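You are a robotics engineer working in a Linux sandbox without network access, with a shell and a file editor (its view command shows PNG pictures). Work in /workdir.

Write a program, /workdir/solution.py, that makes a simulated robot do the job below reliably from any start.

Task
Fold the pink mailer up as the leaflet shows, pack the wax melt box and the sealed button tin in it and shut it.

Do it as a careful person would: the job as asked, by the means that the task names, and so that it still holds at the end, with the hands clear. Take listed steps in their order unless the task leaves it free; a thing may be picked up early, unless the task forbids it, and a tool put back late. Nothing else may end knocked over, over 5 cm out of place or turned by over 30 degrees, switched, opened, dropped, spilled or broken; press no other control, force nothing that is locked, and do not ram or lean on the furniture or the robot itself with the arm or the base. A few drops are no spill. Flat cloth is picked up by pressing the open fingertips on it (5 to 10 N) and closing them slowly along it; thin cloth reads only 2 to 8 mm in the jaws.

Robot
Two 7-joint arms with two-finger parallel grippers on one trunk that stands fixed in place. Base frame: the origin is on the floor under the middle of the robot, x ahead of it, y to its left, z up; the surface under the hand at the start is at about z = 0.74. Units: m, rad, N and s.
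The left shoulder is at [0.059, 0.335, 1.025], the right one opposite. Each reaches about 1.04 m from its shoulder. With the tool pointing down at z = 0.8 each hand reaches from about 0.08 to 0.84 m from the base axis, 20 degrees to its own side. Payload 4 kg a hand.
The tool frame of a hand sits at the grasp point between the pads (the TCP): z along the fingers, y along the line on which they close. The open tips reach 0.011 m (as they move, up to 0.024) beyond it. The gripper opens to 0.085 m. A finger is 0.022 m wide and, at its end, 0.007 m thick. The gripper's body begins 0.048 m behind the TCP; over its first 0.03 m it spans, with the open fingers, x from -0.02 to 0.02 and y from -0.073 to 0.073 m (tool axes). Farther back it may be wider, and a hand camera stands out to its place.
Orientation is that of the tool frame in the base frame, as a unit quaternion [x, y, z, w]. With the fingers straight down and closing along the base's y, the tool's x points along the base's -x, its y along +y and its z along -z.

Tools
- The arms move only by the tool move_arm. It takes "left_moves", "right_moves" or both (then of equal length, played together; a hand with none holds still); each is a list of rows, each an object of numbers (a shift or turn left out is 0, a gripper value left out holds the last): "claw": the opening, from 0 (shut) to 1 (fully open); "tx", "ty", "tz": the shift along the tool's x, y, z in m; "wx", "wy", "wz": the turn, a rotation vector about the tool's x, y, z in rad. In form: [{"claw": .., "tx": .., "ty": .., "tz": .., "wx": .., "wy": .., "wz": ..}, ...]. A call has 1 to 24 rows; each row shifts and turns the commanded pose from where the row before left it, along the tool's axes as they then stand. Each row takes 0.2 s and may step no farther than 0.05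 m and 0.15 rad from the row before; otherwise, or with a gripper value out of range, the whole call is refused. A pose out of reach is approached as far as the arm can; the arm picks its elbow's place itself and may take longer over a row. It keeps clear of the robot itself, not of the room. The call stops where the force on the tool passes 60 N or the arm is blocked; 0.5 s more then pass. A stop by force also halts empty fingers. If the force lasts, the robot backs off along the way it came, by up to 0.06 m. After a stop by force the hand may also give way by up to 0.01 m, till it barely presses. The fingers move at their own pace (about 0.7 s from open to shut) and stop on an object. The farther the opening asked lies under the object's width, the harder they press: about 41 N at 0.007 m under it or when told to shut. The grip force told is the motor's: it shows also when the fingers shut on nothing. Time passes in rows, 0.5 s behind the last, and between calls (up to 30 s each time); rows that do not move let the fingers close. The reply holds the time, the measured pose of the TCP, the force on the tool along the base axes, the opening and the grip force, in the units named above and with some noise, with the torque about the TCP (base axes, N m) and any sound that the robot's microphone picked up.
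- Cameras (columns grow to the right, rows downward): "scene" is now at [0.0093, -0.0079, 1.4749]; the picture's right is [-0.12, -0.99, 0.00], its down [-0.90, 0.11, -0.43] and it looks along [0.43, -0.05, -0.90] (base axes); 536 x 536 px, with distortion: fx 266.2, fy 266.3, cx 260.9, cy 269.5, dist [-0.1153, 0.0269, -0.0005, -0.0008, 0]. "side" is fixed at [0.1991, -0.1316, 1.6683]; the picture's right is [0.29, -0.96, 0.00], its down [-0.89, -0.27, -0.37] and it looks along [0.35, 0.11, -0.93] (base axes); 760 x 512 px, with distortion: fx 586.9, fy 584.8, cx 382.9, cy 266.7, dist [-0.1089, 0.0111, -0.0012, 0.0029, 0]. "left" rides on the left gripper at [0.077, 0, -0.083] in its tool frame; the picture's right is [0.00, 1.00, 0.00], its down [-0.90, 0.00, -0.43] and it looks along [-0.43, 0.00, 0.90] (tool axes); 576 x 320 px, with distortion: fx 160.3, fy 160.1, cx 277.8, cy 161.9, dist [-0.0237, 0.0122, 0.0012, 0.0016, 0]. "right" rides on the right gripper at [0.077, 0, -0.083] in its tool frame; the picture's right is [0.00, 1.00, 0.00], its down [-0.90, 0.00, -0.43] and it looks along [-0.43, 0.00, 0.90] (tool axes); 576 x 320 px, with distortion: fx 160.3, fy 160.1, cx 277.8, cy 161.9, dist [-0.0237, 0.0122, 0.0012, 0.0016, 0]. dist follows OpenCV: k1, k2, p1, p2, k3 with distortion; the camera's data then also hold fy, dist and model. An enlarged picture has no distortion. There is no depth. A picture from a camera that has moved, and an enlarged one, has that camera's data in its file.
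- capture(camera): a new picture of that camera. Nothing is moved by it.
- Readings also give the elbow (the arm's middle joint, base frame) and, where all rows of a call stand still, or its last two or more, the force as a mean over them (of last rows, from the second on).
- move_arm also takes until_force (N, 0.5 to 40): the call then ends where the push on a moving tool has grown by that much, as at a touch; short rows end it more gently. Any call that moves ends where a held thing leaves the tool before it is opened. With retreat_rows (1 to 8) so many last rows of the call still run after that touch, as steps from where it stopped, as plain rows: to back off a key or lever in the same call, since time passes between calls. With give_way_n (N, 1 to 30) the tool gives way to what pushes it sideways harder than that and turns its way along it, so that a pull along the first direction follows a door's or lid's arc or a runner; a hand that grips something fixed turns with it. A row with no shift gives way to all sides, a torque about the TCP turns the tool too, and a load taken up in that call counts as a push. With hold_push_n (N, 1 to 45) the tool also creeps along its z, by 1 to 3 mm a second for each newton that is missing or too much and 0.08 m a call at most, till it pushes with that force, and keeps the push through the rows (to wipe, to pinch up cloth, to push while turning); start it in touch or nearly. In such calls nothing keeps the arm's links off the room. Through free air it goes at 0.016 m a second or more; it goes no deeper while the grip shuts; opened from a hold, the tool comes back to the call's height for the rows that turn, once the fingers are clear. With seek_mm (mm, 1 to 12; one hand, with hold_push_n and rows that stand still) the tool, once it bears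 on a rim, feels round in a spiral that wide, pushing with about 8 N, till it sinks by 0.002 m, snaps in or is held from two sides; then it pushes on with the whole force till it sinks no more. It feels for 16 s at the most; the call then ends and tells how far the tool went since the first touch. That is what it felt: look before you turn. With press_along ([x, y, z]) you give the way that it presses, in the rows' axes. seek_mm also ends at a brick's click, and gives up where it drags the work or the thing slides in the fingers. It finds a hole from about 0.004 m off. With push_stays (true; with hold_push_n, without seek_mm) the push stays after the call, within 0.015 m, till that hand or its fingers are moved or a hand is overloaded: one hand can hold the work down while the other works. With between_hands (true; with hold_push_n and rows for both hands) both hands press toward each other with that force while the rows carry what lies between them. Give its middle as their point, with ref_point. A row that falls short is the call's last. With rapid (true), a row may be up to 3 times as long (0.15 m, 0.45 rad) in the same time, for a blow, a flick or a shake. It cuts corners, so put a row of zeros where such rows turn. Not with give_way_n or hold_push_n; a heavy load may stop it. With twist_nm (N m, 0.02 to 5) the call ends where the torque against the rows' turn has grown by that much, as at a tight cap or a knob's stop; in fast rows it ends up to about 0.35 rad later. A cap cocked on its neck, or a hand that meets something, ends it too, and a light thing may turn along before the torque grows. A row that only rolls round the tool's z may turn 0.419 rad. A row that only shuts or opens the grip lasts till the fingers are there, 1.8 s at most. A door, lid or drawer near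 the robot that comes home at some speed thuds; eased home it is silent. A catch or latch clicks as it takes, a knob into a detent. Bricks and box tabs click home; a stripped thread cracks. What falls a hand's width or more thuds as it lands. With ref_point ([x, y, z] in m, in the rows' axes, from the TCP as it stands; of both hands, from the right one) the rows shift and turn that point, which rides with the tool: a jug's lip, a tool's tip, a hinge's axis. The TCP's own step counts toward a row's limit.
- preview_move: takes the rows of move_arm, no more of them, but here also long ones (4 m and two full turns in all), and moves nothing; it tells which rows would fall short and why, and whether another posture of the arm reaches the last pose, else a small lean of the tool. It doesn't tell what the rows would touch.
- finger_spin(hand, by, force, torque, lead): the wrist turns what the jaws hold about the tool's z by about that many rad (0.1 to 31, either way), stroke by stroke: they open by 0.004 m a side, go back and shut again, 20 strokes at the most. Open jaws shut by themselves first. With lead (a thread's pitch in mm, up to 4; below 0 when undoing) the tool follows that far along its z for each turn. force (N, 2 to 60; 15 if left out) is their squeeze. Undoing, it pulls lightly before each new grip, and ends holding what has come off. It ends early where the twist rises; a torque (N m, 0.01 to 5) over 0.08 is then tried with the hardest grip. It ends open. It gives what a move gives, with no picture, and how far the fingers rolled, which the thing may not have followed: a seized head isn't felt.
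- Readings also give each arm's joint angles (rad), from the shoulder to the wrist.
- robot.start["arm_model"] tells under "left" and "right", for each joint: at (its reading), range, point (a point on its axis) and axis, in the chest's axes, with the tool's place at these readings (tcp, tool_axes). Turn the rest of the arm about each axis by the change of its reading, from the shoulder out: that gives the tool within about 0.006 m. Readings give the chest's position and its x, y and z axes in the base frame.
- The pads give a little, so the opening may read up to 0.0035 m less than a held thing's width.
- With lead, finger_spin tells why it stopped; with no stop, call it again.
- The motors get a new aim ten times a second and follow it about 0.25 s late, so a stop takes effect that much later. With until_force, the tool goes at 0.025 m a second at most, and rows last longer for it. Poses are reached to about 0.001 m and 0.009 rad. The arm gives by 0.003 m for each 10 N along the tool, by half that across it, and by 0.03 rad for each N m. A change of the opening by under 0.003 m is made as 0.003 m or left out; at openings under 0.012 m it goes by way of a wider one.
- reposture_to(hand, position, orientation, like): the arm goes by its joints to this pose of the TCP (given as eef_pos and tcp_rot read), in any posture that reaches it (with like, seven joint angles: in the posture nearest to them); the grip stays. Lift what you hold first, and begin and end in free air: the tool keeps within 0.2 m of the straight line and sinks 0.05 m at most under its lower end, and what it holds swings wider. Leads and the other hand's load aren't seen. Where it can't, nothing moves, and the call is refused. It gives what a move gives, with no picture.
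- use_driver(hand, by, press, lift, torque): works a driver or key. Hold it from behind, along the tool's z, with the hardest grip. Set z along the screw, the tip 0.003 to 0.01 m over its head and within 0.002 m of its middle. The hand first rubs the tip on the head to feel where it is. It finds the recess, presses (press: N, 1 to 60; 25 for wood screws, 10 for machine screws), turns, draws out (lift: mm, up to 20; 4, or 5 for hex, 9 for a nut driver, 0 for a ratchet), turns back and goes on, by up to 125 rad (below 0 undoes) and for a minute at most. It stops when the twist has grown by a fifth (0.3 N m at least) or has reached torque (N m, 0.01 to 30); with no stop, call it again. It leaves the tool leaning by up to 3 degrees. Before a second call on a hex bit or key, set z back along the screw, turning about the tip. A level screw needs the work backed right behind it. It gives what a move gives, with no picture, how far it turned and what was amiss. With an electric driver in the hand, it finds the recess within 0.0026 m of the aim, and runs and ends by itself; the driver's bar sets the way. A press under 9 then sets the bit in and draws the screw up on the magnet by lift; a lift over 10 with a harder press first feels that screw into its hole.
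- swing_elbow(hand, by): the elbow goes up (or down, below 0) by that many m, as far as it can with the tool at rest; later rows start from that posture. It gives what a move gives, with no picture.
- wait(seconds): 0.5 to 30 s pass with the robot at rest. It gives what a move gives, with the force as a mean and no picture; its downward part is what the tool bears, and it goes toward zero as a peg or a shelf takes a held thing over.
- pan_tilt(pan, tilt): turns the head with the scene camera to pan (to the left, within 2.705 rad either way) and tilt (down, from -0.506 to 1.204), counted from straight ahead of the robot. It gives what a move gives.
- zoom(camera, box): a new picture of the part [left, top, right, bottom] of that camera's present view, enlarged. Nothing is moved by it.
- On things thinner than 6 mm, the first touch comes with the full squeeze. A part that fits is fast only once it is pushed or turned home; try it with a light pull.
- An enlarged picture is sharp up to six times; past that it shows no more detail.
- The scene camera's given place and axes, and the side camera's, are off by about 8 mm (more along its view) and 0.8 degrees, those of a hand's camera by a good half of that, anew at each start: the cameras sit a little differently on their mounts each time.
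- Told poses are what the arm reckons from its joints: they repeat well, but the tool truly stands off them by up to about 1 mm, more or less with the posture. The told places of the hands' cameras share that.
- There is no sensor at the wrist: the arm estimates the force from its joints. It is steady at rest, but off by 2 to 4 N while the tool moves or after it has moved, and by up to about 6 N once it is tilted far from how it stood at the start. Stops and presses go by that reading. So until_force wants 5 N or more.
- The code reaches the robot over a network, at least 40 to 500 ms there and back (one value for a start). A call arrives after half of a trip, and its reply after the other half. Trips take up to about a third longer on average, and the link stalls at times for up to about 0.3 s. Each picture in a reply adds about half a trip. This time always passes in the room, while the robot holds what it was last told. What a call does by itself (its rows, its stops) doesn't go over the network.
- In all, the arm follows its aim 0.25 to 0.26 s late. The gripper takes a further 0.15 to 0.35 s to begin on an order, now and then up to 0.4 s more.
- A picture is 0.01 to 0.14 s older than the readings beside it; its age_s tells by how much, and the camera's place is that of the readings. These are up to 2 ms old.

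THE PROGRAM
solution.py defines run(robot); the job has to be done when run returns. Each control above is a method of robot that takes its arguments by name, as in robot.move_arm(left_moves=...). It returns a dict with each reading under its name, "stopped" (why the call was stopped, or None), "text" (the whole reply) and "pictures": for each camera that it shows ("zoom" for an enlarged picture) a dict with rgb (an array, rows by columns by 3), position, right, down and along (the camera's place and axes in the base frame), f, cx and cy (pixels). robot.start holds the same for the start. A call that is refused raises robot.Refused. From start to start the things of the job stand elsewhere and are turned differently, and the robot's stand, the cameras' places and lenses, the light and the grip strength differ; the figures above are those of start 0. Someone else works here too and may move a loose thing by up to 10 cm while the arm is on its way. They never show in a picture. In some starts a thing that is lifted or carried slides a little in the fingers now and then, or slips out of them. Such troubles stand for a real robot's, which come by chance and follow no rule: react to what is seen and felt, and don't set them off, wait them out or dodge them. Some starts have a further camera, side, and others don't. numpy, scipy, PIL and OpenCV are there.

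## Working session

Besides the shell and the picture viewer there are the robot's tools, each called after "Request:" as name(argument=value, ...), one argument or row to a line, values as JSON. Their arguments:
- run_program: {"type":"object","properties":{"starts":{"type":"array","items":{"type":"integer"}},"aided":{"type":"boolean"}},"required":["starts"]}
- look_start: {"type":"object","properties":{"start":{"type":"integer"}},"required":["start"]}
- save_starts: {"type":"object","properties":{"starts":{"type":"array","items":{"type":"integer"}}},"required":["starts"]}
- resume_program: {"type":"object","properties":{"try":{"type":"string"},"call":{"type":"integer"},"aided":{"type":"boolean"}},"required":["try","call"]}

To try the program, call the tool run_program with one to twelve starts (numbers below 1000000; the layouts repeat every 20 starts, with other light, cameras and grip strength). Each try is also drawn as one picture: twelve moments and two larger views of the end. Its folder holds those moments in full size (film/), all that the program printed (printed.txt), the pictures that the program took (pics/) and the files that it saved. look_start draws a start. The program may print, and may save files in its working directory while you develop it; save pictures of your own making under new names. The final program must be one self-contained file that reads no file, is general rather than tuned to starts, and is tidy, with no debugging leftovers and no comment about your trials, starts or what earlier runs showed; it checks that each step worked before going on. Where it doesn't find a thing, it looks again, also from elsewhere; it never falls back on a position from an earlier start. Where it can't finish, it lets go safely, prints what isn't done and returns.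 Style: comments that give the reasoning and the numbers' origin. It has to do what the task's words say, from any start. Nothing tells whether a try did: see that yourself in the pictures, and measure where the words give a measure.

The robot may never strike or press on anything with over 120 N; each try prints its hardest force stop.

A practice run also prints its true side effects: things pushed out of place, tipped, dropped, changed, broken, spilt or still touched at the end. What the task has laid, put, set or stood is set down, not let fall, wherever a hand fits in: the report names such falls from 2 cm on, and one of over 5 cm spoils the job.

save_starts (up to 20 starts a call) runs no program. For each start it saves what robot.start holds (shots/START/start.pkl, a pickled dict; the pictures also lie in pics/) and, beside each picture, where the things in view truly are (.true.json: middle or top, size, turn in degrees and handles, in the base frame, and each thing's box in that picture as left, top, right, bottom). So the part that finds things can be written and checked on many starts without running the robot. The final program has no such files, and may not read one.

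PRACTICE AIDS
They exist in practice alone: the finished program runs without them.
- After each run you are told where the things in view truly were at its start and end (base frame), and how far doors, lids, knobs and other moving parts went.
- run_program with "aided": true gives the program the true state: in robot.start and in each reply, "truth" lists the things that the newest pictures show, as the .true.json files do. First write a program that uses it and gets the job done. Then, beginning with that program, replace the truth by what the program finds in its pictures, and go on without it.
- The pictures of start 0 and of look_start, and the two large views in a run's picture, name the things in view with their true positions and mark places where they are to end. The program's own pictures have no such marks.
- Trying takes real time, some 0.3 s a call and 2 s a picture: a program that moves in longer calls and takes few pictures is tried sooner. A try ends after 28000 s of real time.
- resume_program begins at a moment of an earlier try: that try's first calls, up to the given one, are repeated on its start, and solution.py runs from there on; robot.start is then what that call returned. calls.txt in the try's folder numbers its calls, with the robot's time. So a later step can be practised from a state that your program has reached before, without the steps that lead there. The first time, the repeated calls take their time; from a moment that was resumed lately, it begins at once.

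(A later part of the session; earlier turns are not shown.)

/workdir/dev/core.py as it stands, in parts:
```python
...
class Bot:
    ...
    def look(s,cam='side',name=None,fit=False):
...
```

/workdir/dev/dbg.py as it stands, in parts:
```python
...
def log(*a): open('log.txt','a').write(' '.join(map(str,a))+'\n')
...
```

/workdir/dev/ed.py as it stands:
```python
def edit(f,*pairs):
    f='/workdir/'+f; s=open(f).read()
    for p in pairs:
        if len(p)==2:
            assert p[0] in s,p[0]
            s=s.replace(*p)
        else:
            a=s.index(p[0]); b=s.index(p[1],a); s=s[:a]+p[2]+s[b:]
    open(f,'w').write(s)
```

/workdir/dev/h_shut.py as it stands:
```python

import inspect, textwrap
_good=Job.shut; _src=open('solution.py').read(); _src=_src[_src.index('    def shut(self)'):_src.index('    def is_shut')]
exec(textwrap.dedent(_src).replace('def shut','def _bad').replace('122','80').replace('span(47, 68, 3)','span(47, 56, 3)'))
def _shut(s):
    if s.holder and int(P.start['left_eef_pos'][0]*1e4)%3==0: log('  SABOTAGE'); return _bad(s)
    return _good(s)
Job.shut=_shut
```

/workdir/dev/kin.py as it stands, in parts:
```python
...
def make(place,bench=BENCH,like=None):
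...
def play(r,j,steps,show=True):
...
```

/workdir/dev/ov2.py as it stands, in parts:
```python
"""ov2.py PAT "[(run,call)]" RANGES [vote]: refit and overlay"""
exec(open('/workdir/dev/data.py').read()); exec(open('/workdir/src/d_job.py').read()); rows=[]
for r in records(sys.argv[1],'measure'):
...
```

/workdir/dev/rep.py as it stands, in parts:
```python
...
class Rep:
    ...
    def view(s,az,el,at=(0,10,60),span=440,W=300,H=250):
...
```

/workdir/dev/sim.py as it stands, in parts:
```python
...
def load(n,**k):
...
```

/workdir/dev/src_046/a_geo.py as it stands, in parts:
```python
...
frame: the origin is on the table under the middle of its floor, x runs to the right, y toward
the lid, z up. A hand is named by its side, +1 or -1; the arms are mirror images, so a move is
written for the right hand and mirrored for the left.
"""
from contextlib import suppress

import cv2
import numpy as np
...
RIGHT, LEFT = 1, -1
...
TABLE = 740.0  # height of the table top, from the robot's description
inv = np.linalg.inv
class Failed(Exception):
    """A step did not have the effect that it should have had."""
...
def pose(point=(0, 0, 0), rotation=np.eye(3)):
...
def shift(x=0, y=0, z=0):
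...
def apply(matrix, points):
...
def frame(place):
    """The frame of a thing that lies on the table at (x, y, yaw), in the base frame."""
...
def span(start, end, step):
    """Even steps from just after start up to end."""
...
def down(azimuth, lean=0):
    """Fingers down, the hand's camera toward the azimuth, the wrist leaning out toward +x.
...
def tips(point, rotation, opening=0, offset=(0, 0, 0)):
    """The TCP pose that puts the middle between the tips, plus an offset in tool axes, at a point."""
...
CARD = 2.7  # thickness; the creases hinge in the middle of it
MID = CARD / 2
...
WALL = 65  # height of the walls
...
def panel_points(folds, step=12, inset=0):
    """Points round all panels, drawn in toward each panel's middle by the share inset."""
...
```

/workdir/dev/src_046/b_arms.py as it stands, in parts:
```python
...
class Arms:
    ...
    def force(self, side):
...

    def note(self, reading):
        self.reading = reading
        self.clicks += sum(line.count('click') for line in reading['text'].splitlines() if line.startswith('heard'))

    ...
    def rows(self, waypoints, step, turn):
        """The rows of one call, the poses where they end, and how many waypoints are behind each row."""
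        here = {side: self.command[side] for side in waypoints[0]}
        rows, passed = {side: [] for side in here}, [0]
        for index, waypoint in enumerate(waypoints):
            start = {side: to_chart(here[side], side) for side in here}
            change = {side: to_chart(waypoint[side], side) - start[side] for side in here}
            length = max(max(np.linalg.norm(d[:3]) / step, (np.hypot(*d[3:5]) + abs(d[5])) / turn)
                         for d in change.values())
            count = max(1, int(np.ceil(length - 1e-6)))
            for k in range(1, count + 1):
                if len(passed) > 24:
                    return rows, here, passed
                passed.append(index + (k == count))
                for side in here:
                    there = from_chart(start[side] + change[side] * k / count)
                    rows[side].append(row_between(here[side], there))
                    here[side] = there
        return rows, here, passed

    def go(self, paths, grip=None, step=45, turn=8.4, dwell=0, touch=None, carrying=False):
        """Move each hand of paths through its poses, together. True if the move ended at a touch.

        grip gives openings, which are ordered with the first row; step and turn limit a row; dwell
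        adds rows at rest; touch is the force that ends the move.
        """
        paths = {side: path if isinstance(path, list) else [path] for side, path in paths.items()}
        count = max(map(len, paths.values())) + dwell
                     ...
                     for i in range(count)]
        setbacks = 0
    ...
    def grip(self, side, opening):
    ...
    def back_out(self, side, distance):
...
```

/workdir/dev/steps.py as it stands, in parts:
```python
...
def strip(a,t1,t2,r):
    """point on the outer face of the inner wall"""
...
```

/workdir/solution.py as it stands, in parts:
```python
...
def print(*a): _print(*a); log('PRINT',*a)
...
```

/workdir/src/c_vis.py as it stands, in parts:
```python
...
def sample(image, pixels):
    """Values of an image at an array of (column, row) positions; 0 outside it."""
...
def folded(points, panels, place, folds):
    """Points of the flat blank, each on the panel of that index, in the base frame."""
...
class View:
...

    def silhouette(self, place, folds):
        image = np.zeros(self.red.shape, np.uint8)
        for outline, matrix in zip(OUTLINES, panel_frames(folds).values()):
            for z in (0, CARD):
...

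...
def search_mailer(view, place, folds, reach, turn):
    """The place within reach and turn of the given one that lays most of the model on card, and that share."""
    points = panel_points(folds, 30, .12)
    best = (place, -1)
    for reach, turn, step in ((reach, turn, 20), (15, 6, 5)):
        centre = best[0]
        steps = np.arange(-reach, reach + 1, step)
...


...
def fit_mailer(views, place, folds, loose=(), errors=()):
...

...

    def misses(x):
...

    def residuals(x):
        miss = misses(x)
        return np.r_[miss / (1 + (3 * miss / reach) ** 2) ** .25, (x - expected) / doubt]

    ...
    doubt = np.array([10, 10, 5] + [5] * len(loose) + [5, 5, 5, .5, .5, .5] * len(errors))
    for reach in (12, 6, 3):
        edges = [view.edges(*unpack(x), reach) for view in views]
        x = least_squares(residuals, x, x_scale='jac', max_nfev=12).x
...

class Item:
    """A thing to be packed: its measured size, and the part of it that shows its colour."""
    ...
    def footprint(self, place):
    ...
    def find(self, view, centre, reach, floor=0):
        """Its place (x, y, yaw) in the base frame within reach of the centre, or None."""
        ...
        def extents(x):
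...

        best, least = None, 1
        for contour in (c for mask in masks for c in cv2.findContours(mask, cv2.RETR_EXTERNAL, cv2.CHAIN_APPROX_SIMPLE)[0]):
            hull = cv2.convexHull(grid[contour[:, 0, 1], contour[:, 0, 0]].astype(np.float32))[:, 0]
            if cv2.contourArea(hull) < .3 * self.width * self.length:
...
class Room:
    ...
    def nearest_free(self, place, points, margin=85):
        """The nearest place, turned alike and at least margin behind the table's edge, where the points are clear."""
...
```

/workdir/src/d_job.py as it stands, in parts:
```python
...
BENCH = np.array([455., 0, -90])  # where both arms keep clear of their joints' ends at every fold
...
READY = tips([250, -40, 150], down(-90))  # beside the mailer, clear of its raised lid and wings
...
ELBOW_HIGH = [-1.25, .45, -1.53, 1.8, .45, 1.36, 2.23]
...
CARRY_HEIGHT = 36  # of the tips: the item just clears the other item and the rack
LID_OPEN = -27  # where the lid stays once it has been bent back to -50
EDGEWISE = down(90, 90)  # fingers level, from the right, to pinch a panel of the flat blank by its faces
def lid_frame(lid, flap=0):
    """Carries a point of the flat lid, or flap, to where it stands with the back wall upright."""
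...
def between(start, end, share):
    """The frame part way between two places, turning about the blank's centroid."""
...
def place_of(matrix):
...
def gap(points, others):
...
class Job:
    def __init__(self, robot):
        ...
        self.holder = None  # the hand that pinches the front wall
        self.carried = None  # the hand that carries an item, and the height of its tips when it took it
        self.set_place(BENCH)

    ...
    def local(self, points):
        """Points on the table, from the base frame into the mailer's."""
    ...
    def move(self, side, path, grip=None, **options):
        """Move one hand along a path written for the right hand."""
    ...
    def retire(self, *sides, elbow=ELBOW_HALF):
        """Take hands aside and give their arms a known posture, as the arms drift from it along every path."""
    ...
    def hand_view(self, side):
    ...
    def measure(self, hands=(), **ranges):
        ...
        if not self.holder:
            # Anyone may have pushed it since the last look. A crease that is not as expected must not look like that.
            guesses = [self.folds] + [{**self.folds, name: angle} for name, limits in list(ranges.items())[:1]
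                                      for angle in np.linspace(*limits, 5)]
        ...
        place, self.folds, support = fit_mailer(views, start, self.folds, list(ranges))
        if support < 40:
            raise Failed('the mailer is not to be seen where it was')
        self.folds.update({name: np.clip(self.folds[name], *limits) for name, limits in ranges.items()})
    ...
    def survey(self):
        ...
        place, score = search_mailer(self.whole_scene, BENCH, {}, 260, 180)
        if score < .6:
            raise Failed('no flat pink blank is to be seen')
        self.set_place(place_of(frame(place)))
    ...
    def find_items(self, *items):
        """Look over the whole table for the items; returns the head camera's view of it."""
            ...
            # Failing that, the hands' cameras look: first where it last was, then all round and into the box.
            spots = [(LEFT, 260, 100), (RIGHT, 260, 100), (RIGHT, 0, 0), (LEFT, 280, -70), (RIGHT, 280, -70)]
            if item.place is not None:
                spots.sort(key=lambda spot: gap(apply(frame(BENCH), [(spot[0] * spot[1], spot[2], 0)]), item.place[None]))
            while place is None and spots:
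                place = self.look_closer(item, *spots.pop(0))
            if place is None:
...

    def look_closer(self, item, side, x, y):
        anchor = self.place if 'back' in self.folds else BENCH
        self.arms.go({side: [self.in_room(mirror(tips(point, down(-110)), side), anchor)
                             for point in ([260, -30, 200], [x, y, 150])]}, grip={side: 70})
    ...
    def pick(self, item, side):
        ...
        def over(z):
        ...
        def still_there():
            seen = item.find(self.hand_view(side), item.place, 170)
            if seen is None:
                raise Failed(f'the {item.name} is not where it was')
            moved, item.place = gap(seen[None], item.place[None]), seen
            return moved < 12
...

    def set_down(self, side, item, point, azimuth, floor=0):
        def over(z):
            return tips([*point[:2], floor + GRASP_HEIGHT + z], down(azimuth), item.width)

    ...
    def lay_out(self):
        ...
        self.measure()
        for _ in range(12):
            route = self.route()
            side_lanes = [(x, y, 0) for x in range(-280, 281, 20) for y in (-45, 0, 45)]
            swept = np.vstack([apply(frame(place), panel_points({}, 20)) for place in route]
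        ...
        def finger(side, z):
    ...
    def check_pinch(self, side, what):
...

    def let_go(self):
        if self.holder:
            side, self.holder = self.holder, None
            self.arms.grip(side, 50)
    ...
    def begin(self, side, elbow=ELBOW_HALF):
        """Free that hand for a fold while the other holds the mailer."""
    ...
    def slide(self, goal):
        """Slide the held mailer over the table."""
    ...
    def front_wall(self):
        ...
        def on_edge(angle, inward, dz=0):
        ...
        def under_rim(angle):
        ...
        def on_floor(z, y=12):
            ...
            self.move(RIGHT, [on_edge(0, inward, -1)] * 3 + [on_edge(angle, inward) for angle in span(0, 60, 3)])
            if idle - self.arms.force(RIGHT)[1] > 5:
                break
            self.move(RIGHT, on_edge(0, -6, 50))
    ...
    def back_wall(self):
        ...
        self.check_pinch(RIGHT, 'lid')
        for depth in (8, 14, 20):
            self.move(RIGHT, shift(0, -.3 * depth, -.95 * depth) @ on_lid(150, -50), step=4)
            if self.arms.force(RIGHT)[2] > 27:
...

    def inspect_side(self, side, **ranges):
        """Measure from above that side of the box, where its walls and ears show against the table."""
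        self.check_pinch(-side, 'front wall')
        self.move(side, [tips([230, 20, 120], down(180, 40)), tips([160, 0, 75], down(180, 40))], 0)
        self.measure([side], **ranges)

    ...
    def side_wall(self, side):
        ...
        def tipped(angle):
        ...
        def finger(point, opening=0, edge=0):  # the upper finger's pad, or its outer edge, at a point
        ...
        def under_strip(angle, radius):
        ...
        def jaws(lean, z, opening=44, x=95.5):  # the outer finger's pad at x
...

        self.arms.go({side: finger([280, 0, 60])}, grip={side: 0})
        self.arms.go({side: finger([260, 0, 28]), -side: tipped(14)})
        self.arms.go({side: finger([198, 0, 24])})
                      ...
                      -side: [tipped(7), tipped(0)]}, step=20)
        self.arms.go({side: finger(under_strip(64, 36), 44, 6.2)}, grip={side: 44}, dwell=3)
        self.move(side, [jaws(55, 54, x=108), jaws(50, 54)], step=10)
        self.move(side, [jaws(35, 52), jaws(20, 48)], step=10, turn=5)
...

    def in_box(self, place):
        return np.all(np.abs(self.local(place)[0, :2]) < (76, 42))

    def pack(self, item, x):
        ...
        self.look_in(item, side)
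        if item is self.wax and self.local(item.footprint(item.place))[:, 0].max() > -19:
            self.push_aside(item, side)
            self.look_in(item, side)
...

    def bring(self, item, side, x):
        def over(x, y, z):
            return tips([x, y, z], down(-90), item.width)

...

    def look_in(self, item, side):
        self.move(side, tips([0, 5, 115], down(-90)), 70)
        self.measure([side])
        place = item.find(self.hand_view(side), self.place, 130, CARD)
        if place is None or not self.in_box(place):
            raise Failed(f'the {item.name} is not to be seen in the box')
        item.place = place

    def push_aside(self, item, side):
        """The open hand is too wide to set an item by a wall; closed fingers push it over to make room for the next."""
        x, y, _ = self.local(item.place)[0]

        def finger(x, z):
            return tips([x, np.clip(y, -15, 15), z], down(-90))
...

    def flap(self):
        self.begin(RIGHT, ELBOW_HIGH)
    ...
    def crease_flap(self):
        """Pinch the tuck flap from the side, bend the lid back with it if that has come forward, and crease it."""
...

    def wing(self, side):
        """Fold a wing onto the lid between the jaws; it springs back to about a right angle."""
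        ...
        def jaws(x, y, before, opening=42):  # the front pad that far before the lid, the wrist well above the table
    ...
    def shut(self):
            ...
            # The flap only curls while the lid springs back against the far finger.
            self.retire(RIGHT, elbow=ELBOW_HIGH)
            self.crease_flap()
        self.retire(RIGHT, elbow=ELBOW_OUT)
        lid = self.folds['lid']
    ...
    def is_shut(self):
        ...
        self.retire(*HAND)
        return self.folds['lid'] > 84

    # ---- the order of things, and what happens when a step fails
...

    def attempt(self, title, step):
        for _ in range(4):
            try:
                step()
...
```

```bash
cd /workdir; for d in runs/046_* runs/047_*; do echo "$d: $(grep -A60 '^12 shut' $d/log.txt | grep 'flap=' | sed 's/.*err([^)]*)//' | tr '\n' ';')"; done | cut -c1-250; sed -n '/^12 shut/,$p' runs/047_start0/log.txt | cut -c1-200;  sed -n '/^12 shut/,$p' runs/047_start17/log.txt | cut -c1-200
```

```text
runs/046_start0: 
runs/046_start11: 
runs/046_start14: 
runs/046_start15: 
runs/046_start17: 
runs/046_start18: 
runs/046_start19: 
runs/046_start2: 
runs/046_start3: 
runs/046_start4: 
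runs/046_start8: 
runs/046_start9: 
runs/047_start0:  lid=50/-28? flap=48/-0?  ; lid=50/-28? flap=48/-0?  ; lid=12/-28? flap=62/-0? MOVED ; lid=90/-28? flap=81/-0?  ;
runs/047_start1:  lid=88/-29? flap=82/-0?  ;
runs/047_start10:  lid=49/-29? flap=48/-0? [Lwing 90]  ; lid=49/-29? flap=48/-0? [Lwing 90]  ; lid=89/-29? flap=81/-0? [Lwing 90]  ;
runs/047_start11:  lid=89/-27? flap=83/-0?  ;
runs/047_start12:  lid=90/-29? flap=81/0? [Lwing 91]  ;
runs/047_start13:  lid=90/-28? flap=81/0?  ;
runs/047_start14:  lid=89/-26? flap=83/-0? [Lwing 91]  ;
runs/047_start16: 
runs/047_start17:  lid=49/-30? flap=46/-0?  ; lid=49/-30? flap=47/-0?  ; lid=52/-30? flap=47/-0? MOVED ; lid=52/-30? flap=48/-0?  ; lid=88/-30? flap=82/-0? MOVED ;
runs/047_start3:  lid=90/-27? flap=83/-0?  ;
runs/047_start4:  lid=49/-29? flap=46/-0? [Rwing 91]  ; lid=49/-29? flap=47/-0? [Rwing 91]  ; lid=90/-29? flap=84/-0? [Rwing 91]  ;
runs/047_start5:  lid=90/-26? flap=83/0?  ;
12 shut the lid @306 656s
  SABOTAGE
  330 M(455,1.7,-89) err(0.2,-1.3,0.1) lid=50/-28? flap=48/-0?  
PRINT shut the lid: the lid has not stayed shut
  333 withdraw 
  339 M(455,1.6,-89) err(0.2,-1.4,0.0) lid=50/-28? flap=48/-0?  
   359> stopped in row 13 (right hand): the force on the tool passed its limit at 64 N (the readin
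PRINT shut the lid: stopped in row 13 (right hand): the force on the tool passed its limit at 64 N (the readings are from after the stop); the commanded pose is now the measured one
  359 withdraw 
  372 M(449,2.9,-93) err(0.7,-2.1,0.5) lid=12/-28? flap=62/-0? MOVED 
  403 M(451,1.1,-91) err(0.4,-1.9,0.1) lid=90/-28? flap=81/-0?  
end @406 934s
PRINT done
12 shut the lid @315 582s
  SABOTAGE
   331> stopped in row 3 (left hand): the held thing left the tool; the commanded pose is now the 
  340 M(455,0.7,-90) err(0.2,-0.3,0.2) lid=49/-30? flap=46/-0?  
PRINT shut the lid: the lid has not stayed shut
  343 withdraw 
  349 M(455,0.6,-90) err(0.1,-0.4,0.1) lid=49/-30? flap=47/-0?  
   369> stopped in row 11 (right hand): the held thing left the tool; the commanded pose is now th
   370> stopped in row 3 (right hand): the held thing left the tool; the commanded pose is now the
  382 M(447,-2.2,-93) err(0.1,-0.2,0.3) lid=52/-30? flap=47/-0? MOVED 
PRINT shut the lid: the lid has not stayed shut
  385 withdraw 
  391 M(447,-2.1,-93) err(0.0,-0.1,0.4) lid=52/-30? flap=48/-0?  
   411> stopped in row 6 (right hand): the held thing left the tool; the commanded pose is now the
  423 M(442,-4.0,-96) err(0.6,-1.0,0.3) lid=88/-30? flap=82/-0? MOVED 
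end @426 850s
PRINT done
```

```bash
cd /workdir; cp -r src dev/src_047; cat > /tmp/e.py <<'EOF'
exec(open('/workdir/dev/ed.py').read())
edit('src/d_job.py',
("""            seen = item.find(self.hand_view(side), item.place, 170)
            if seen is None:
                raise Failed(f'the {item.name} is not where it was')
""","""            seen = item.find(self.hand_view(side), item.place, 170)
            if seen is None:
                return True  # glare can hide it from this camera; the touch and the jaws' opening will tell
"""),
("""        place = item.find(self.hand_view(side), self.place, 130, CARD)
        if place is None or not self.in_box(place):
            raise Failed(f'the {item.name} is not to be seen in the box')
        item.place = place
""","""        place = item.find(self.hand_view(side), self.place, 130, CARD)
        if place is None:
            self.move(side, READY)
            self.find_items(item)
            self.move(side, [READY, tips([0, 5, 115], down(-90))])
        else:
            item.place = place
        if not self.in_box(item.place):
            raise Failed(f'the {item.name} is not in the box')
"""),
("""    def inspect_side(self, side, **ranges):""","""        self.move(side, [tips([230, 20, 120], down(180, 40)), tips([160, 0, 75], down(180, 40))], 0)""",
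'''    def inspect_side(self, side, **ranges):
        """Measure from above that side of the box, where its walls and ears show against the table."""
        if self.holder:
            self.check_pinch(self.holder, 'front wall')
'''),
("""    def flap(self):""","""    def wing(self, side):""",
'''    def lead_flap(self, *goals):
        """Pinch the tuck flap from the side and lead it through the goals, each the lid's angle and its own."""
        now = np.array([self.folds['lid'], self.folds['flap']])
        hand = EDGEWISE if now.sum() < 85 else down(-90, 90)  # the wrist does not roll far enough for both

        def pinch(angles):
            return lid_frame(*angles) @ pose([74, 248, MID], hand)

        self.move(RIGHT, [shift(x) @ pinch(now) for x in (130, 70, 0)], 54)
        self.arms.grip(RIGHT, 0)
        for goal in goals:
            self.check_pinch(RIGHT, 'flap')
            way = goal - now
            self.move(RIGHT, [pinch(now + share * way) for share in span(0, 1, 8 / np.abs(way).max())], step=20, dwell=2)
            now = now + way
        self.arms.grip(RIGHT, 30)
        self.arms.back_out(RIGHT, 110)
        self.folds['lid'], self.folds['flap'] = now

    def open_lid(self):
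        """Make sure that the lid leans back, and bend it back by its flap if it has come forward."""
        self.inspect_side(RIGHT, lid=(-42, 64), flap=(0, 80))
        if self.folds['lid'] > -15:
            self.lead_flap((-50, self.folds['flap']), (LID_OPEN, self.folds['flap']))
            self.inspect_side(RIGHT, lid=(-42, 64))
        if self.folds['lid'] > -15:
            raise Failed('the lid has not stayed open')

    def flap(self):
        """Crease the tuck flap; it springs back to about 58 degrees."""
        self.begin(RIGHT, ELBOW_HIGH)
        self.slide(self.bench)
        self.open_lid()
        self.lead_flap((self.folds['lid'], 110), (self.folds['lid'], 62))
        self.inspect_side(RIGHT, flap=(0, 80))
        if self.folds['flap'] < 30:
            raise Failed('the flap has not stayed bent')

    def wings(self):
        if self.folds['lid'] > -15:  # a wing that did not fold has taken the lid forward with it
            self.begin(RIGHT, ELBOW_HIGH)
            self.open_lid()
        self.wing(RIGHT)
        self.wing(LEFT)

'''),
("""            self.retire(RIGHT, elbow=ELBOW_HIGH)
            self.crease_flap()
""","""            self.retire(RIGHT, elbow=ELBOW_HIGH)
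            self.open_lid()
"""),
("""        return self.folds['lid'] > 84
""","""        return self.folds['lid'] > 84 and self.folds['flap'] > 72  # a flap left outside would stand off the wall
"""),
("""        self.carried = None  # the hand that carries an item, and the height of its tips when it took it
""","""        self.carried = None  # the hand that carries an item
"""),
)
EOF
python3 /tmp/e.py; grep -n "def inspect_side" -A8 src/d_job.py; cat dev/kin.py | head -80
```

```text
484:    def inspect_side(self, side, **ranges):
485-        """Measure from above that side of the box, where its walls and ears show against the table."""
486-        if self.holder:
487-            self.check_pinch(self.holder, 'front wall')
488-        self.move(side, [tips([230, 20, 120], down(180, 40)), tips([160, 0, 75], down(180, 40))], 0)
489-        self.measure([side], **ranges)
490-
491-    def ears(self, side):
492-        """Sweep both ears of one side in with the closed fingertips, almost flat onto their walls.
"""kinematic replay of the program's paths with the controller's model"""
import sys,pickle; sys.path.insert(0,'/workdir/dev')
for f in('a_geo','b_arms','c_vis','d_job'): exec(open(f'/workdir/src/{f}.py').read())
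from ik import Arm,S
np.set_printoptions(precision=2,suppress=True,linewidth=200)
ARM={h:Arm(h) for h in('left','right')}; LIM=ARM['right'].lim
def ikstep(arm,q,p,R,n=3):
    for it in range(n):
        p0,R0,A,Pp=arm.fk(q); e=np.r_[p-p0,.3*cv2.Rodrigues(R@R0.T)[0].ravel()]; J=np.vstack([np.cross(A,p0-Pp).T,.3*A.T])
        free=np.ones(7)
        for _ in range(3):
            d=(free[:,None]*J.T)@np.linalg.solve((J*free)@J.T+1e-4*np.eye(6),e); d*=min(1,.4/max(1e-9,np.abs(d).max()))
            hit=((q<=LIM[:,0]+1e-6)&(d<0)|(q>=LIM[:,1]-1e-6)&(d>0))&(free>0)
            if not hit.any(): break
            free[hit]=0
        q=np.clip(q+d,LIM[:,0],LIM[:,1])
    p0,R0,A,Pp=arm.fk(q)
    return q,np.linalg.norm(np.r_[p-p0,.3*cv2.Rodrigues(R@R0.T)[0].ravel()]),Pp
def nearest(arm,p,R,like):
    q=np.array(like,float)
    for _ in range(60):
        p0,R0,A,Pp=arm.fk(q); e=np.r_[p-p0,.3*cv2.Rodrigues(R@R0.T)[0].ravel()]; J=np.vstack([np.cross(A,p0-Pp).T,.3*A.T]); Ji=J.T@np.linalg.inv(J@J.T+1e-5*np.eye(6))
        d=Ji@e+.3*(np.eye(7)-Ji@J)@(like-q); q=np.clip(q+d*min(1,.3/np.abs(d).max()),LIM[:,0],LIM[:,1])
    return q
class Fake:
    class Refused(Exception): pass
    def __init__(s):
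        s.q={h:ARM[h].at.copy() for h in ARM}; s.cmd={h:ARM[h].fk(s.q[h])[:2] for h in ARM}; s.w={h:.085 for h in ARM}; s.trace={h:[] for h in ARM}; s.like=None; s.start=s.reply(); s.rows=0
    def reply(s):
        r={'text':'heard: click, click','stopped':None,'pictures':{}}
        for h in ARM:
            p,R=s.cmd[h]; r.update({h+'_eef_pos':p,h+'_tcp_rot':Rotation.from_matrix(R).as_quat(),h+'_opening':max(.0027,s.w[h]+.0045*(s.w[h]>0)),h+'_ft_force':np.array([4,0,35.]),h+'_joint angles':s.q[h],h+'_elbow':ARM[h].fk(s.q[h])[3][3]})
        return r
    def move_arm(s,until_force=None,**k):
        for h in ARM:
            for r in k.get(h+'_moves',[]):
                p,R=s.cmd[h]; p=p+R@[r['tx'],r['ty'],r['tz']]; R=R@cv2.Rodrigues(np.array([r['wx'],r['wy'],r['wz']],float))[0]; s.cmd[h]=p,R
                if 'claw' in r: s.w[h]=r['claw']*.085
                q0=s.q[h]; s.q[h],e,Pp=ikstep(ARM[h],q0,p,R); s.trace[h].append(np.r_[s.q[h],e,np.abs(s.q[h]-q0).max(),Pp[3],p,Pp[5]]); s.rows+=1
        return s.reply()
    def reposture_to(s,hand,position,orientation,like):
        R=Rotation.from_quat(orientation).as_matrix(); s.cmd[hand]=np.array(position),R; s.q[hand]=nearest(ARM[hand],np.array(position),R,np.array(like if s.like is None else s.like)); return s.reply()
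    def wait(s,**k): return s.reply()
    def pan_tilt(s,**k): return s.reply()
    def summary(s):
        o=''
        for h in ARM:
            T=np.array(s.trace[h]); s.trace[h]=[]
            if not len(T): continue
            m=np.minimum(T[:,:7]-LIM[:,0],LIM[:,1]-T[:,:7]).min(0)
            o+=f" | {h[0]} q2>{T[:,1].min():.2f} q6>{T[:,5].min():.2f} v{T[:,8].max():.2f} ey{np.abs(T[:,10]).min()*1000:.0f} ez{T[:,11].min()*1000:.0f}"+f" low{min([t[2] for t in np.concatenate([T[:,15:18]*a+T[:,9:12]*(1-a) for a in (0,.25,.5,.75,1)]) if abs(t[1])>.44 and t[0]>.3]+[2])*1000:.0f}"+''.join(f' j{i+1}:{m[i]:.2f}' for i in range(7) if m[i]<.15)+(f' ERR{T[:,7].max()*1000:.0f}' if T[:,7].max()>.003 else '')
        return o
Job.measure=lambda s,hands=(),**k:False
Job.hand_view=Job.scene_view=lambda s,*a:None
Item.find=lambda s,*a:s.place
Job.look_in=lambda s,item,side:(s.move(side, tips([0, 5, 115], down(-90)), 70),setattr(item,'place',np.r_[apply(s.arms.frame,(-20,0,0))[:2],0]))
def make(place,bench=BENCH,like=None):
    r=Fake(); r.like=like; j=Job(r); j.set_place(place); j.bench=np.array(bench,float); j.folds={'front':0}
    for side in HAND: j.arms.reposture(side, frame(BENCH) @ mirror(AWAY, side),ELBOW_HALF)
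    return r,j
def play(r,j,steps,show=True):
    for i in steps:
        t,f=j.steps()[i]; bad=''
        if i==10: j.folds['flap']=0
        try: f()
        except Failed as e: bad=str(e)
        if show: print(f'{i:2d}',r.summary(),bad)
if __name__=='__main__': exec(sys.argv[1])
```

```bash
cd /workdir; cat > /tmp/e.py <<'EOF'
exec(open('/workdir/dev/ed.py').read())
edit('src/d_job.py',
("""            self.move(side, [READY, tips([0, 5, 115], down(-90))])
""",""),
("""        self.move(RIGHT, [shift(x) @ pinch(now) for x in (130, 70, 0)], 54)""","""        self.move(RIGHT, [tips([230, 20, 120], down(180, 40))] + [shift(x) @ pinch(now) for x in (130, 70, 0)], 54)"""),
)
EOF
python3 /tmp/e.py; cat > /tmp/k.py <<'EOF'
r,j=make([455,0,-90]); j.folds.update(front=90,back=90,lid=-27); play(r,j,[10,11]); 
j.is_shut=lambda:True
play(r,j,[12])
j.is_shut=iter([False,True]).__next__; j.folds.update(lid=50,flap=48); play(r,j,[12])
EOF
python3 dev/kin.py "$(cat /tmp/k.py)"; python3 dev/mk.py hook=h_shut; awk 'length>120' src/*.py | wc -l
```

```text
10  | l q2>0.38 q6>0.23 v0.14 ey303 ez1344 low2000 | r q2>0.47 q6>0.49 v0.14 ey506 ez874 low874 j7:0.13 
11  | l q2>0.28 q6>0.23 v0.14 ey303 ez1043 low894 | r q2>0.42 q6>0.24 v0.25 ey296 ez1043 low894 
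12  | l q2>0.47 q6>0.47 v0.13 ey512 ez1011 low918 | r q2>0.25 q6>0.24 v0.22 ey296 ez1222 low1237 
12  | l q2>0.47 q6>0.47 v0.13 ey512 ez1011 low918 | r q2>0.47 q6>0.49 v0.22 ey356 ez995 low867 
14
```

```bash
cd /workdir; awk 'length>120{print FILENAME":"FNR": "length": "$0}' src/*.py; python3 dev/mk.py final; python3 -m pyflakes solution.py 2>&1 | head; python3 -m pylint --version 2>&1 | head -1; sed -n 255,275p src/d_job.py
```

```text
src/b_arms.py:66: 131:             balls += [(point, 55) for point in (*np.linspace(apply(tool, (0, 0, -110)), wrist, 6), *np.linspace(wrist, elbow, 10))]
src/c_vis.py:199: 123:         coloured, pale = ((sample(view.colours[colour], pixels) > .5).astype(np.uint8) for colour in (self.colour, 'pale'))
src/c_vis.py:215: 124:         for contour in (c for mask in masks for c in cv2.findContours(mask, cv2.RETR_EXTERNAL, cv2.CHAIN_APPROX_SIMPLE)[0]):
src/c_vis.py:221: 123:             fit = least_squares(lambda x: np.r_[extents(x) - found, 1.5 * x[3]], [*middle, yaw + 90 * (first < second), 0])
src/d_job.py:163: 122:                 spots.sort(key=lambda spot: gap(apply(frame(BENCH), [(spot[0] * spot[1], spot[2], 0)]), item.place[None]))
src/d_job.py:283: 125:         return [self.room.nearest_free(place_of(between(self.place, goal, share)), points) for share in shares[:-1]] + [goal]
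src/d_job.py:309: 121:         on_table = np.minimum(*(apply(frame(place), spots)[:, 0] for place in (start, route[-1]))) > self.room.front + 30
src/d_job.py:402: 126:         self.arms.go({LEFT: [tips([-10, 12, 200], down(0), 85), on_floor(100)], RIGHT: shift(100, -30) @ on_edge(0, -6, 200)},
src/d_job.py:423: 121:         self.move(RIGHT, [tips([x, -128, 52], down(180)), tips([x, -128, 52], down(-90)), tips([x, -128, 22], down(-90))]
src/d_job.py:455: 122:         self.move(RIGHT, [tips([250, 50, 220], down(180)), tips([250, 130, 200], down(90, 30)), grasp @ shift(z=-75)], 50)
src/d_job.py:555: 126:         self.arms.go({side: [finger([200, 0, 38])] + [finger(under_strip(angle, 42), edge=6.2) for angle in range(24, 65, 8)],
src/d_job.py:624: 126:         way += [over(side * 180, -10, CARRY_HEIGHT), over(side * 150, -10, WALL + 18), over(x, -6, WALL + 18), over(x, 0, 55)]
src/d_job.py:670: 121:             self.move(RIGHT, [pinch(now + share * way) for share in span(0, 1, 8 / np.abs(way).max())], step=20, dwell=2)
src/d_job.py:712: 122:         self.move(side, [jaws(128, 156, 5), jaws(121, 156, 24), jaws(107, 160, 37), jaws(85, 168, 39), jaws(50, 175, 37)],
python3.13: No module named pyflakes
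python3.13: No module named pylint
        other = self.tin if item is self.wax else self.wax
        side = RIGHT if item.place[1] < 0 else LEFT
        azimuth = self.pick(item, side)
        x, y = (grid.ravel() for grid in np.meshgrid(np.arange(300, 700, 10), -side * np.arange(100, 400, 10)))
        spots = np.c_[x, y]
        room = np.min([np.linalg.norm(spots[:, None] - swept[:, :2], axis=2).min(1) - item.length / 2 - 30,
                       np.linalg.norm(spots - other.place[:2], axis=1) - 130, self.room.clearance(spots) - 75,
                       x - self.room.front - 60, y - self.room.right - 40], axis=0)
        # Best beside the lid, where a hand can later fetch it past the raised box.
        spot = spots[(20 * np.maximum(0, -room) + np.linalg.norm(spots - (600, -side * 260), axis=1)).argmin()]
        start, goal = self.local([item.place[:2], spot])
        turned = 150 * side - self.place[2]
        self.arms.go({side: [tips([*start[:2], CARRY_HEIGHT], down(azimuth), item.width),
                             tips([*goal[:2], CARRY_HEIGHT], down(turned), item.width)]}, carrying=True)
        self.set_down(side, item, goal, turned)
        self.arms.back_out(side, 130)
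        item.place = np.r_[spot, 0]

    # ---- laying the blank out

    def route(self):
```

```bash
cd /workdir; cat > /tmp/e.py <<'EOF'
exec(open('/workdir/dev/ed.py').read())
edit('src/a_geo.py',
('''the lid, z up. A hand is named by its side, +1 or -1; the arms are mirror images, so a move is
written for the right hand and mirrored for the left.
''','''the lid, z up. A hand is named by its side, +1 or -1; the arms are mirror images, so a move is
written for the right hand and mirrored for the left.

A model of the blank, panels hinged on creases, is fitted to the pictures to tell where the mailer
is and how far each crease is folded. Waypoints are the model's dimensions plus room for the fingers.
'''),
)
edit('src/b_arms.py',
("""            balls += [(point, 55) for point in (*np.linspace(apply(tool, (0, 0, -110)), wrist, 6), *np.linspace(wrist, elbow, 10))]
""","""            arm = np.vstack([np.linspace(apply(tool, (0, 0, -110)), wrist, 6), np.linspace(wrist, elbow, 10)])
            balls += [(point, 55) for point in arm]
"""),
("""    def note(self, reading):
""","""    def note(self, reading):
        \"\"\"Keep a reply, and count the clicks that the microphone heard.\"\"\"
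"""),
("""                if len(passed) > 24:
""","""                if len(passed) > 24:  # a call takes 24 rows
"""),
("""        grip gives openings, which are ordered with the first row; step and turn limit a row; dwell
        adds rows at rest; touch is the force that ends the move.
""","""        grip gives openings, which are ordered with the first row; step and turn limit a row, by default to
        just under the 50 mm and 0.15 rad allowed; dwell adds rows at rest; touch is the force that ends the move.
"""),
)
edit('src/c_vis.py',
("""        coloured, pale = ((sample(view.colours[colour], pixels) > .5).astype(np.uint8) for colour in (self.colour, 'pale'))
""","""        coloured, pale = (np.uint8(sample(view.colours[colour], pixels) > .5) for colour in (self.colour, 'pale'))
"""),
("""        best, least = None, 1
        for contour in (c for mask in masks for c in cv2.findContours(mask, cv2.RETR_EXTERNAL, cv2.CHAIN_APPROX_SIMPLE)[0]):
""","""        # A patch counts as the item if its outline fits the item's to within a pixel and 1.5 mm.
        best, least = None, 1
        contours = [contour for mask in masks
                    for contour in cv2.findContours(mask, cv2.RETR_EXTERNAL, cv2.CHAIN_APPROX_SIMPLE)[0]]
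        for contour in contours:
"""),
("""            fit = least_squares(lambda x: np.r_[extents(x) - found, 1.5 * x[3]], [*middle, yaw + 90 * (first < second), 0])
""","""            guess = [*middle, yaw + 90 * (first < second), 0]
            fit = least_squares(lambda x: np.r_[extents(x) - found, 1.5 * x[3]], guess)
"""),
("""    def silhouette(self, place, folds):
""","""    def silhouette(self, place, folds):
        \"\"\"The pixels that the model covers.\"\"\"
"""),
("""    def residuals(x):
        miss = misses(x)
""","""    def residuals(x):  # edges that lie far off weigh less
        miss = misses(x)
"""),
("""    for reach in (12, 6, 3):
""","""    for reach in (12, 6, 3):  # how many pixels from the model an edge is looked for
"""),
("""    points = panel_points(folds, 30, .12)
    best = (place, -1)
    for reach, turn, step in ((reach, turn, 20), (15, 6, 5)):
""","""    points = panel_points(folds, 30, .12)
    best = (place, -1)
    for reach, turn, step in ((reach, turn, 20), (15, 6, 5)):  # coarse, then fine
"""),
)
edit('src/d_job.py',
("""            spots = [(LEFT, 260, 100), (RIGHT, 260, 100), (RIGHT, 0, 0), (LEFT, 280, -70), (RIGHT, 280, -70)]
            if item.place is not None:
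                spots.sort(key=lambda spot: gap(apply(frame(BENCH), [(spot[0] * spot[1], spot[2], 0)]), item.place[None]))
""","""            spots = [(LEFT, 260, 100), (RIGHT, 260, 100), (RIGHT, 0, 0), (LEFT, 280, -70), (RIGHT, 280, -70)]
            if item.place is not None:
                x, y, _ = apply(inv(frame(BENCH)), (*item.place[:2], TABLE))
                spots.sort(key=lambda spot: np.hypot(spot[0] * spot[1] - x, spot[2] - y))
"""),
("""    def look_closer(self, item, side, x, y):
""","""    def look_closer(self, item, side, x, y):
        \"\"\"Look for an item with that hand's camera from above a spot.\"\"\"
"""),
("""        return [self.room.nearest_free(place_of(between(self.place, goal, share)), points) for share in shares[:-1]] + [goal]
""","""        straight = [place_of(between(self.place, goal, share)) for share in shares[:-1]]
        return [self.room.nearest_free(place, points) for place in straight] + [goal]
"""),
("""        on_table = np.minimum(*(apply(frame(place), spots)[:, 0] for place in (start, route[-1]))) > self.room.front + 30
""","""        nearest = np.minimum(*(apply(frame(place), spots)[:, 0] for place in (start, route[-1])))
        on_table = nearest > self.room.front + 30
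"""),
("""        self.arms.go({LEFT: [tips([-10, 12, 200], down(0), 85), on_floor(100)], RIGHT: shift(100, -30) @ on_edge(0, -6, 200)},
                     grip={LEFT: 85, RIGHT: 0})
""","""        self.arms.go({LEFT: [tips([-10, 12, 200], down(0), 85), on_floor(100)],
                      RIGHT: shift(100, -30) @ on_edge(0, -6, 200)}, grip={LEFT: 85, RIGHT: 0})
"""),
("""        self.move(RIGHT, [tips([x, -128, 52], down(180)), tips([x, -128, 52], down(-90)), tips([x, -128, 22], down(-90))]
                  + [under_rim(35)])
""","""        # The wall has sprung back to about 30 degrees: now the finger fits under it and can bend it over.
        self.move(RIGHT, [tips([x, -128, 52], down(180)), tips([x, -128, 52], down(-90)),
                          tips([x, -128, 22], down(-90)), under_rim(35)])
"""),
("""            if idle - self.arms.force(RIGHT)[1] > 5:
""","""            if idle - self.arms.force(RIGHT)[1] > 5:  # the wall still bears on the finger
"""),
("""        self.move(RIGHT, [tips([250, 50, 220], down(180)), tips([250, 130, 200], down(90, 30)), grasp @ shift(z=-75)], 50)
""","""        self.move(RIGHT, [tips([250, 50, 220], down(180)), tips([250, 130, 200], down(90, 30)),
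                          grasp @ shift(z=-75)], 50)
"""),
("""        for depth in (8, 14, 20):
""","""        for depth in (8, 14, 20):  # press the crease on, with up to about 30 N
"""),
("""        self.arms.go({side: [finger([200, 0, 38])] + [finger(under_strip(angle, 42), edge=6.2) for angle in range(24, 65, 8)],
                      -side: [tipped(7), tipped(0)]}, step=20)
""","""        lift = [finger(under_strip(angle, 42), edge=6.2) for angle in range(24, 65, 8)]
        self.arms.go({side: [finger([200, 0, 38])] + lift, -side: [tipped(7), tipped(0)]}, step=20)
"""),
("""        self.arms.go({side: finger([280, 0, 60])}, grip={side: 0})
""","""        # The holding hand tips the mailer, so that the fingers get under the strip.
        self.arms.go({side: finger([280, 0, 60])}, grip={side: 0})
"""),
("""        self.arms.go({side: finger(under_strip(64, 36), 44, 6.2)}, grip={side: 44}, dwell=3)
""","""        # The jaws open and roll upright astride the wall, which curls the strip over into the box.
        self.arms.go({side: finger(under_strip(64, 36), 44, 6.2)}, grip={side: 44}, dwell=3)
"""),
("""        way += [over(side * 180, -10, CARRY_HEIGHT), over(side * 150, -10, WALL + 18), over(x, -6, WALL + 18), over(x, 0, 55)]
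""","""        way += [over(side * 180, -10, CARRY_HEIGHT), over(side * 150, -10, WALL + 18), over(x, -6, WALL + 18),
                over(x, 0, 55)]
"""),
("""            way = goal - now
            self.move(RIGHT, [pinch(now + share * way) for share in span(0, 1, 8 / np.abs(way).max())], step=20, dwell=2)
            now = now + way
""","""            way = goal - now
            shares = span(0, 1, 8 / np.abs(way).max())
            self.move(RIGHT, [pinch(now + share * way) for share in shares], step=20, dwell=2)
            now = now + way
"""),
("""        self.move(side, [jaws(128, 156, 5), jaws(121, 156, 24), jaws(107, 160, 37), jaws(85, 168, 39), jaws(50, 175, 37)],
                  step=12)
""","""        self.move(side, [jaws(128, 156, 5), jaws(121, 156, 24), jaws(107, 160, 37), jaws(85, 168, 39),
                         jaws(50, 175, 37)], step=12)
"""),
("""    def set_down(self, side, item, point, azimuth, floor=0):
""","""    def set_down(self, side, item, point, azimuth, floor=0):
        \"\"\"Lower the carried item until it stands, and let go.\"\"\"
"""),
("""    def bring(self, item, side, x):
""","""    def bring(self, item, side, x):
        \"\"\"Carry an item from the table into the box.\"\"\"
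"""),
("""    def look_in(self, item, side):
""","""    def look_in(self, item, side):
        \"\"\"Check that the item lies in the box, and note where.\"\"\"
"""),
("""    def in_box(self, place):
""","""    def in_box(self, place):
        \"\"\"Whether a place is at least 10 mm inside the walls.\"\"\"
"""),
("""    def let_go(self):
""","""    def let_go(self):
        \"\"\"Release the front wall.\"\"\"
"""),
("""    def wings(self):
""","""    def wings(self):
        \"\"\"Fold both wings, so that they go down inside the side walls with the lid.\"\"\"
"""),
("""    def attempt(self, title, step):
""","""    def attempt(self, title, step):
        \"\"\"Try a step up to four times; each begins by looking at how things stand.\"\"\"
"""),
("""        if item is self.wax and self.local(item.footprint(item.place))[:, 0].max() > -19:
""","""        # The tin, with the open fingers round it, needs the floor from x = -19 on.
        if item is self.wax and self.local(item.footprint(item.place))[:, 0].max() > -19:
"""),
("""            # Anyone may have pushed it since the last look. A crease that is not as expected must not look like that.
""","""            # Anyone may have pushed it by up to 100 mm since the last look. The first crease is tried at several
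            # angles, or one that is not as expected would pass for such a push.
"""),
("""        if support < 40:
""","""        if support < 40:  # edge points lie 5 mm apart
"""),
("""        if score < .6:
""","""        if score < .6:  # less than four fifths of the model lie on card
"""),
("""        for _ in range(12):
            route = self.route()
""","""        for _ in range(12):  # the wrists follow a turn of about 50 degrees, so it may take several drags
            route = self.route()
"""),
)
EOF
python3 /tmp/e.py; awk 'length>120{print FILENAME":"FNR": "length": "$0}' src/*.py; python3 dev/mk.py final; python3 - <<'EOF'
import ast,re
src=open('/workdir/solution.py').read(); t=ast.parse(src)
names=[n.name for n in ast.walk(t) if isinstance(n,(ast.FunctionDef,ast.ClassDef))]+[x.id for n in t.body if isinstance(n,ast.Assign) for tg in n.targets for x in ast.walk(tg) if isinstance(x,ast.Name)]
print([n for n in set(names) if len(re.findall(r'\b'+n+r'\b',src))<2])
for f in ast.walk(t):
    if isinstance(f,ast.FunctionDef):
        st={x.id for x in ast.walk(f) if isinstance(x,ast.Name) and isinstance(x.ctx,ast.Store)}|{a.arg for a in f.args.args}
        ld={x.id for x in ast.walk(f) if isinstance(x,ast.Name) and isinstance(x.ctx,ast.Load)}
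        if st-ld-{'_','self'}: print(f.name,st-ld)
EOF
python3 dev/kin.py "$(cat /tmp/k.py)"
```

```text
[]
10  | l q2>0.38 q6>0.23 v0.14 ey303 ez1344 low2000 | r q2>0.47 q6>0.49 v0.14 ey506 ez874 low874 j7:0.13 
11  | l q2>0.28 q6>0.23 v0.14 ey303 ez1043 low894 | r q2>0.42 q6>0.24 v0.25 ey296 ez1043 low894 
12  | l q2>0.47 q6>0.47 v0.13 ey512 ez1011 low918 | r q2>0.25 q6>0.24 v0.22 ey296 ez1222 low1237 
12  | l q2>0.47 q6>0.47 v0.13 ey512 ez1011 low918 | r q2>0.47 q6>0.49 v0.22 ey356 ez995 low867 
```

```bash
cd /workdir; cat dev/h_shut.py > dev/h_both.py; cat >> dev/h_both.py <<'EOF'

_find2=Item.find
def _blind(s,view,centre,reach,floor=0):
    if reach in(170,130) and int(P.start['left_eef_pos'][0]*1e4)%3==1 and int(P.start['left_eef_pos'][1]*1e4)%2==0: log('  BLIND'); return None
    return _find2(s,view,centre,reach,floor)
Item.find=_blind
EOF
python3 - <<'EOF'
import pickle
for s in range(40):
    try: d=pickle.load(open(f'/workdir/shots/{s}/start.pkl','rb'))
    except Exception as e: print(s,'-'); continue
    a=int(d['left_eef_pos'][0]*1e4)%3; b=int(d['left_eef_pos'][1]*1e4)%2
    print(s,'SAB' if a==0 else 'BLIND' if a==1 and b==0 else '',end='; ')
EOF
python3 dev/mk.py hook=h_both
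```

```text
0 SAB; 1 ; 2 SAB; 3 ; 4 SAB; 5 ; 6 SAB; 7 SAB; 8 BLIND; 9 ; 10 SAB; 11 ; 12 ; 13 BLIND; 14 BLIND; 15 BLIND; 16 SAB; 17 SAB; 18 BLIND; 19 ; 20 SAB; 21 ; 22 ; 23 BLIND; 24 ; 25 BLIND; 26 ; 27 BLIND; 28 ; 29 SAB; 30 BLIND; 31 ; 32 SAB; 33 BLIND; 34 BLIND; 35 SAB; 36 SAB; 37 SAB; 38 SAB; 39 BLIND; 
```

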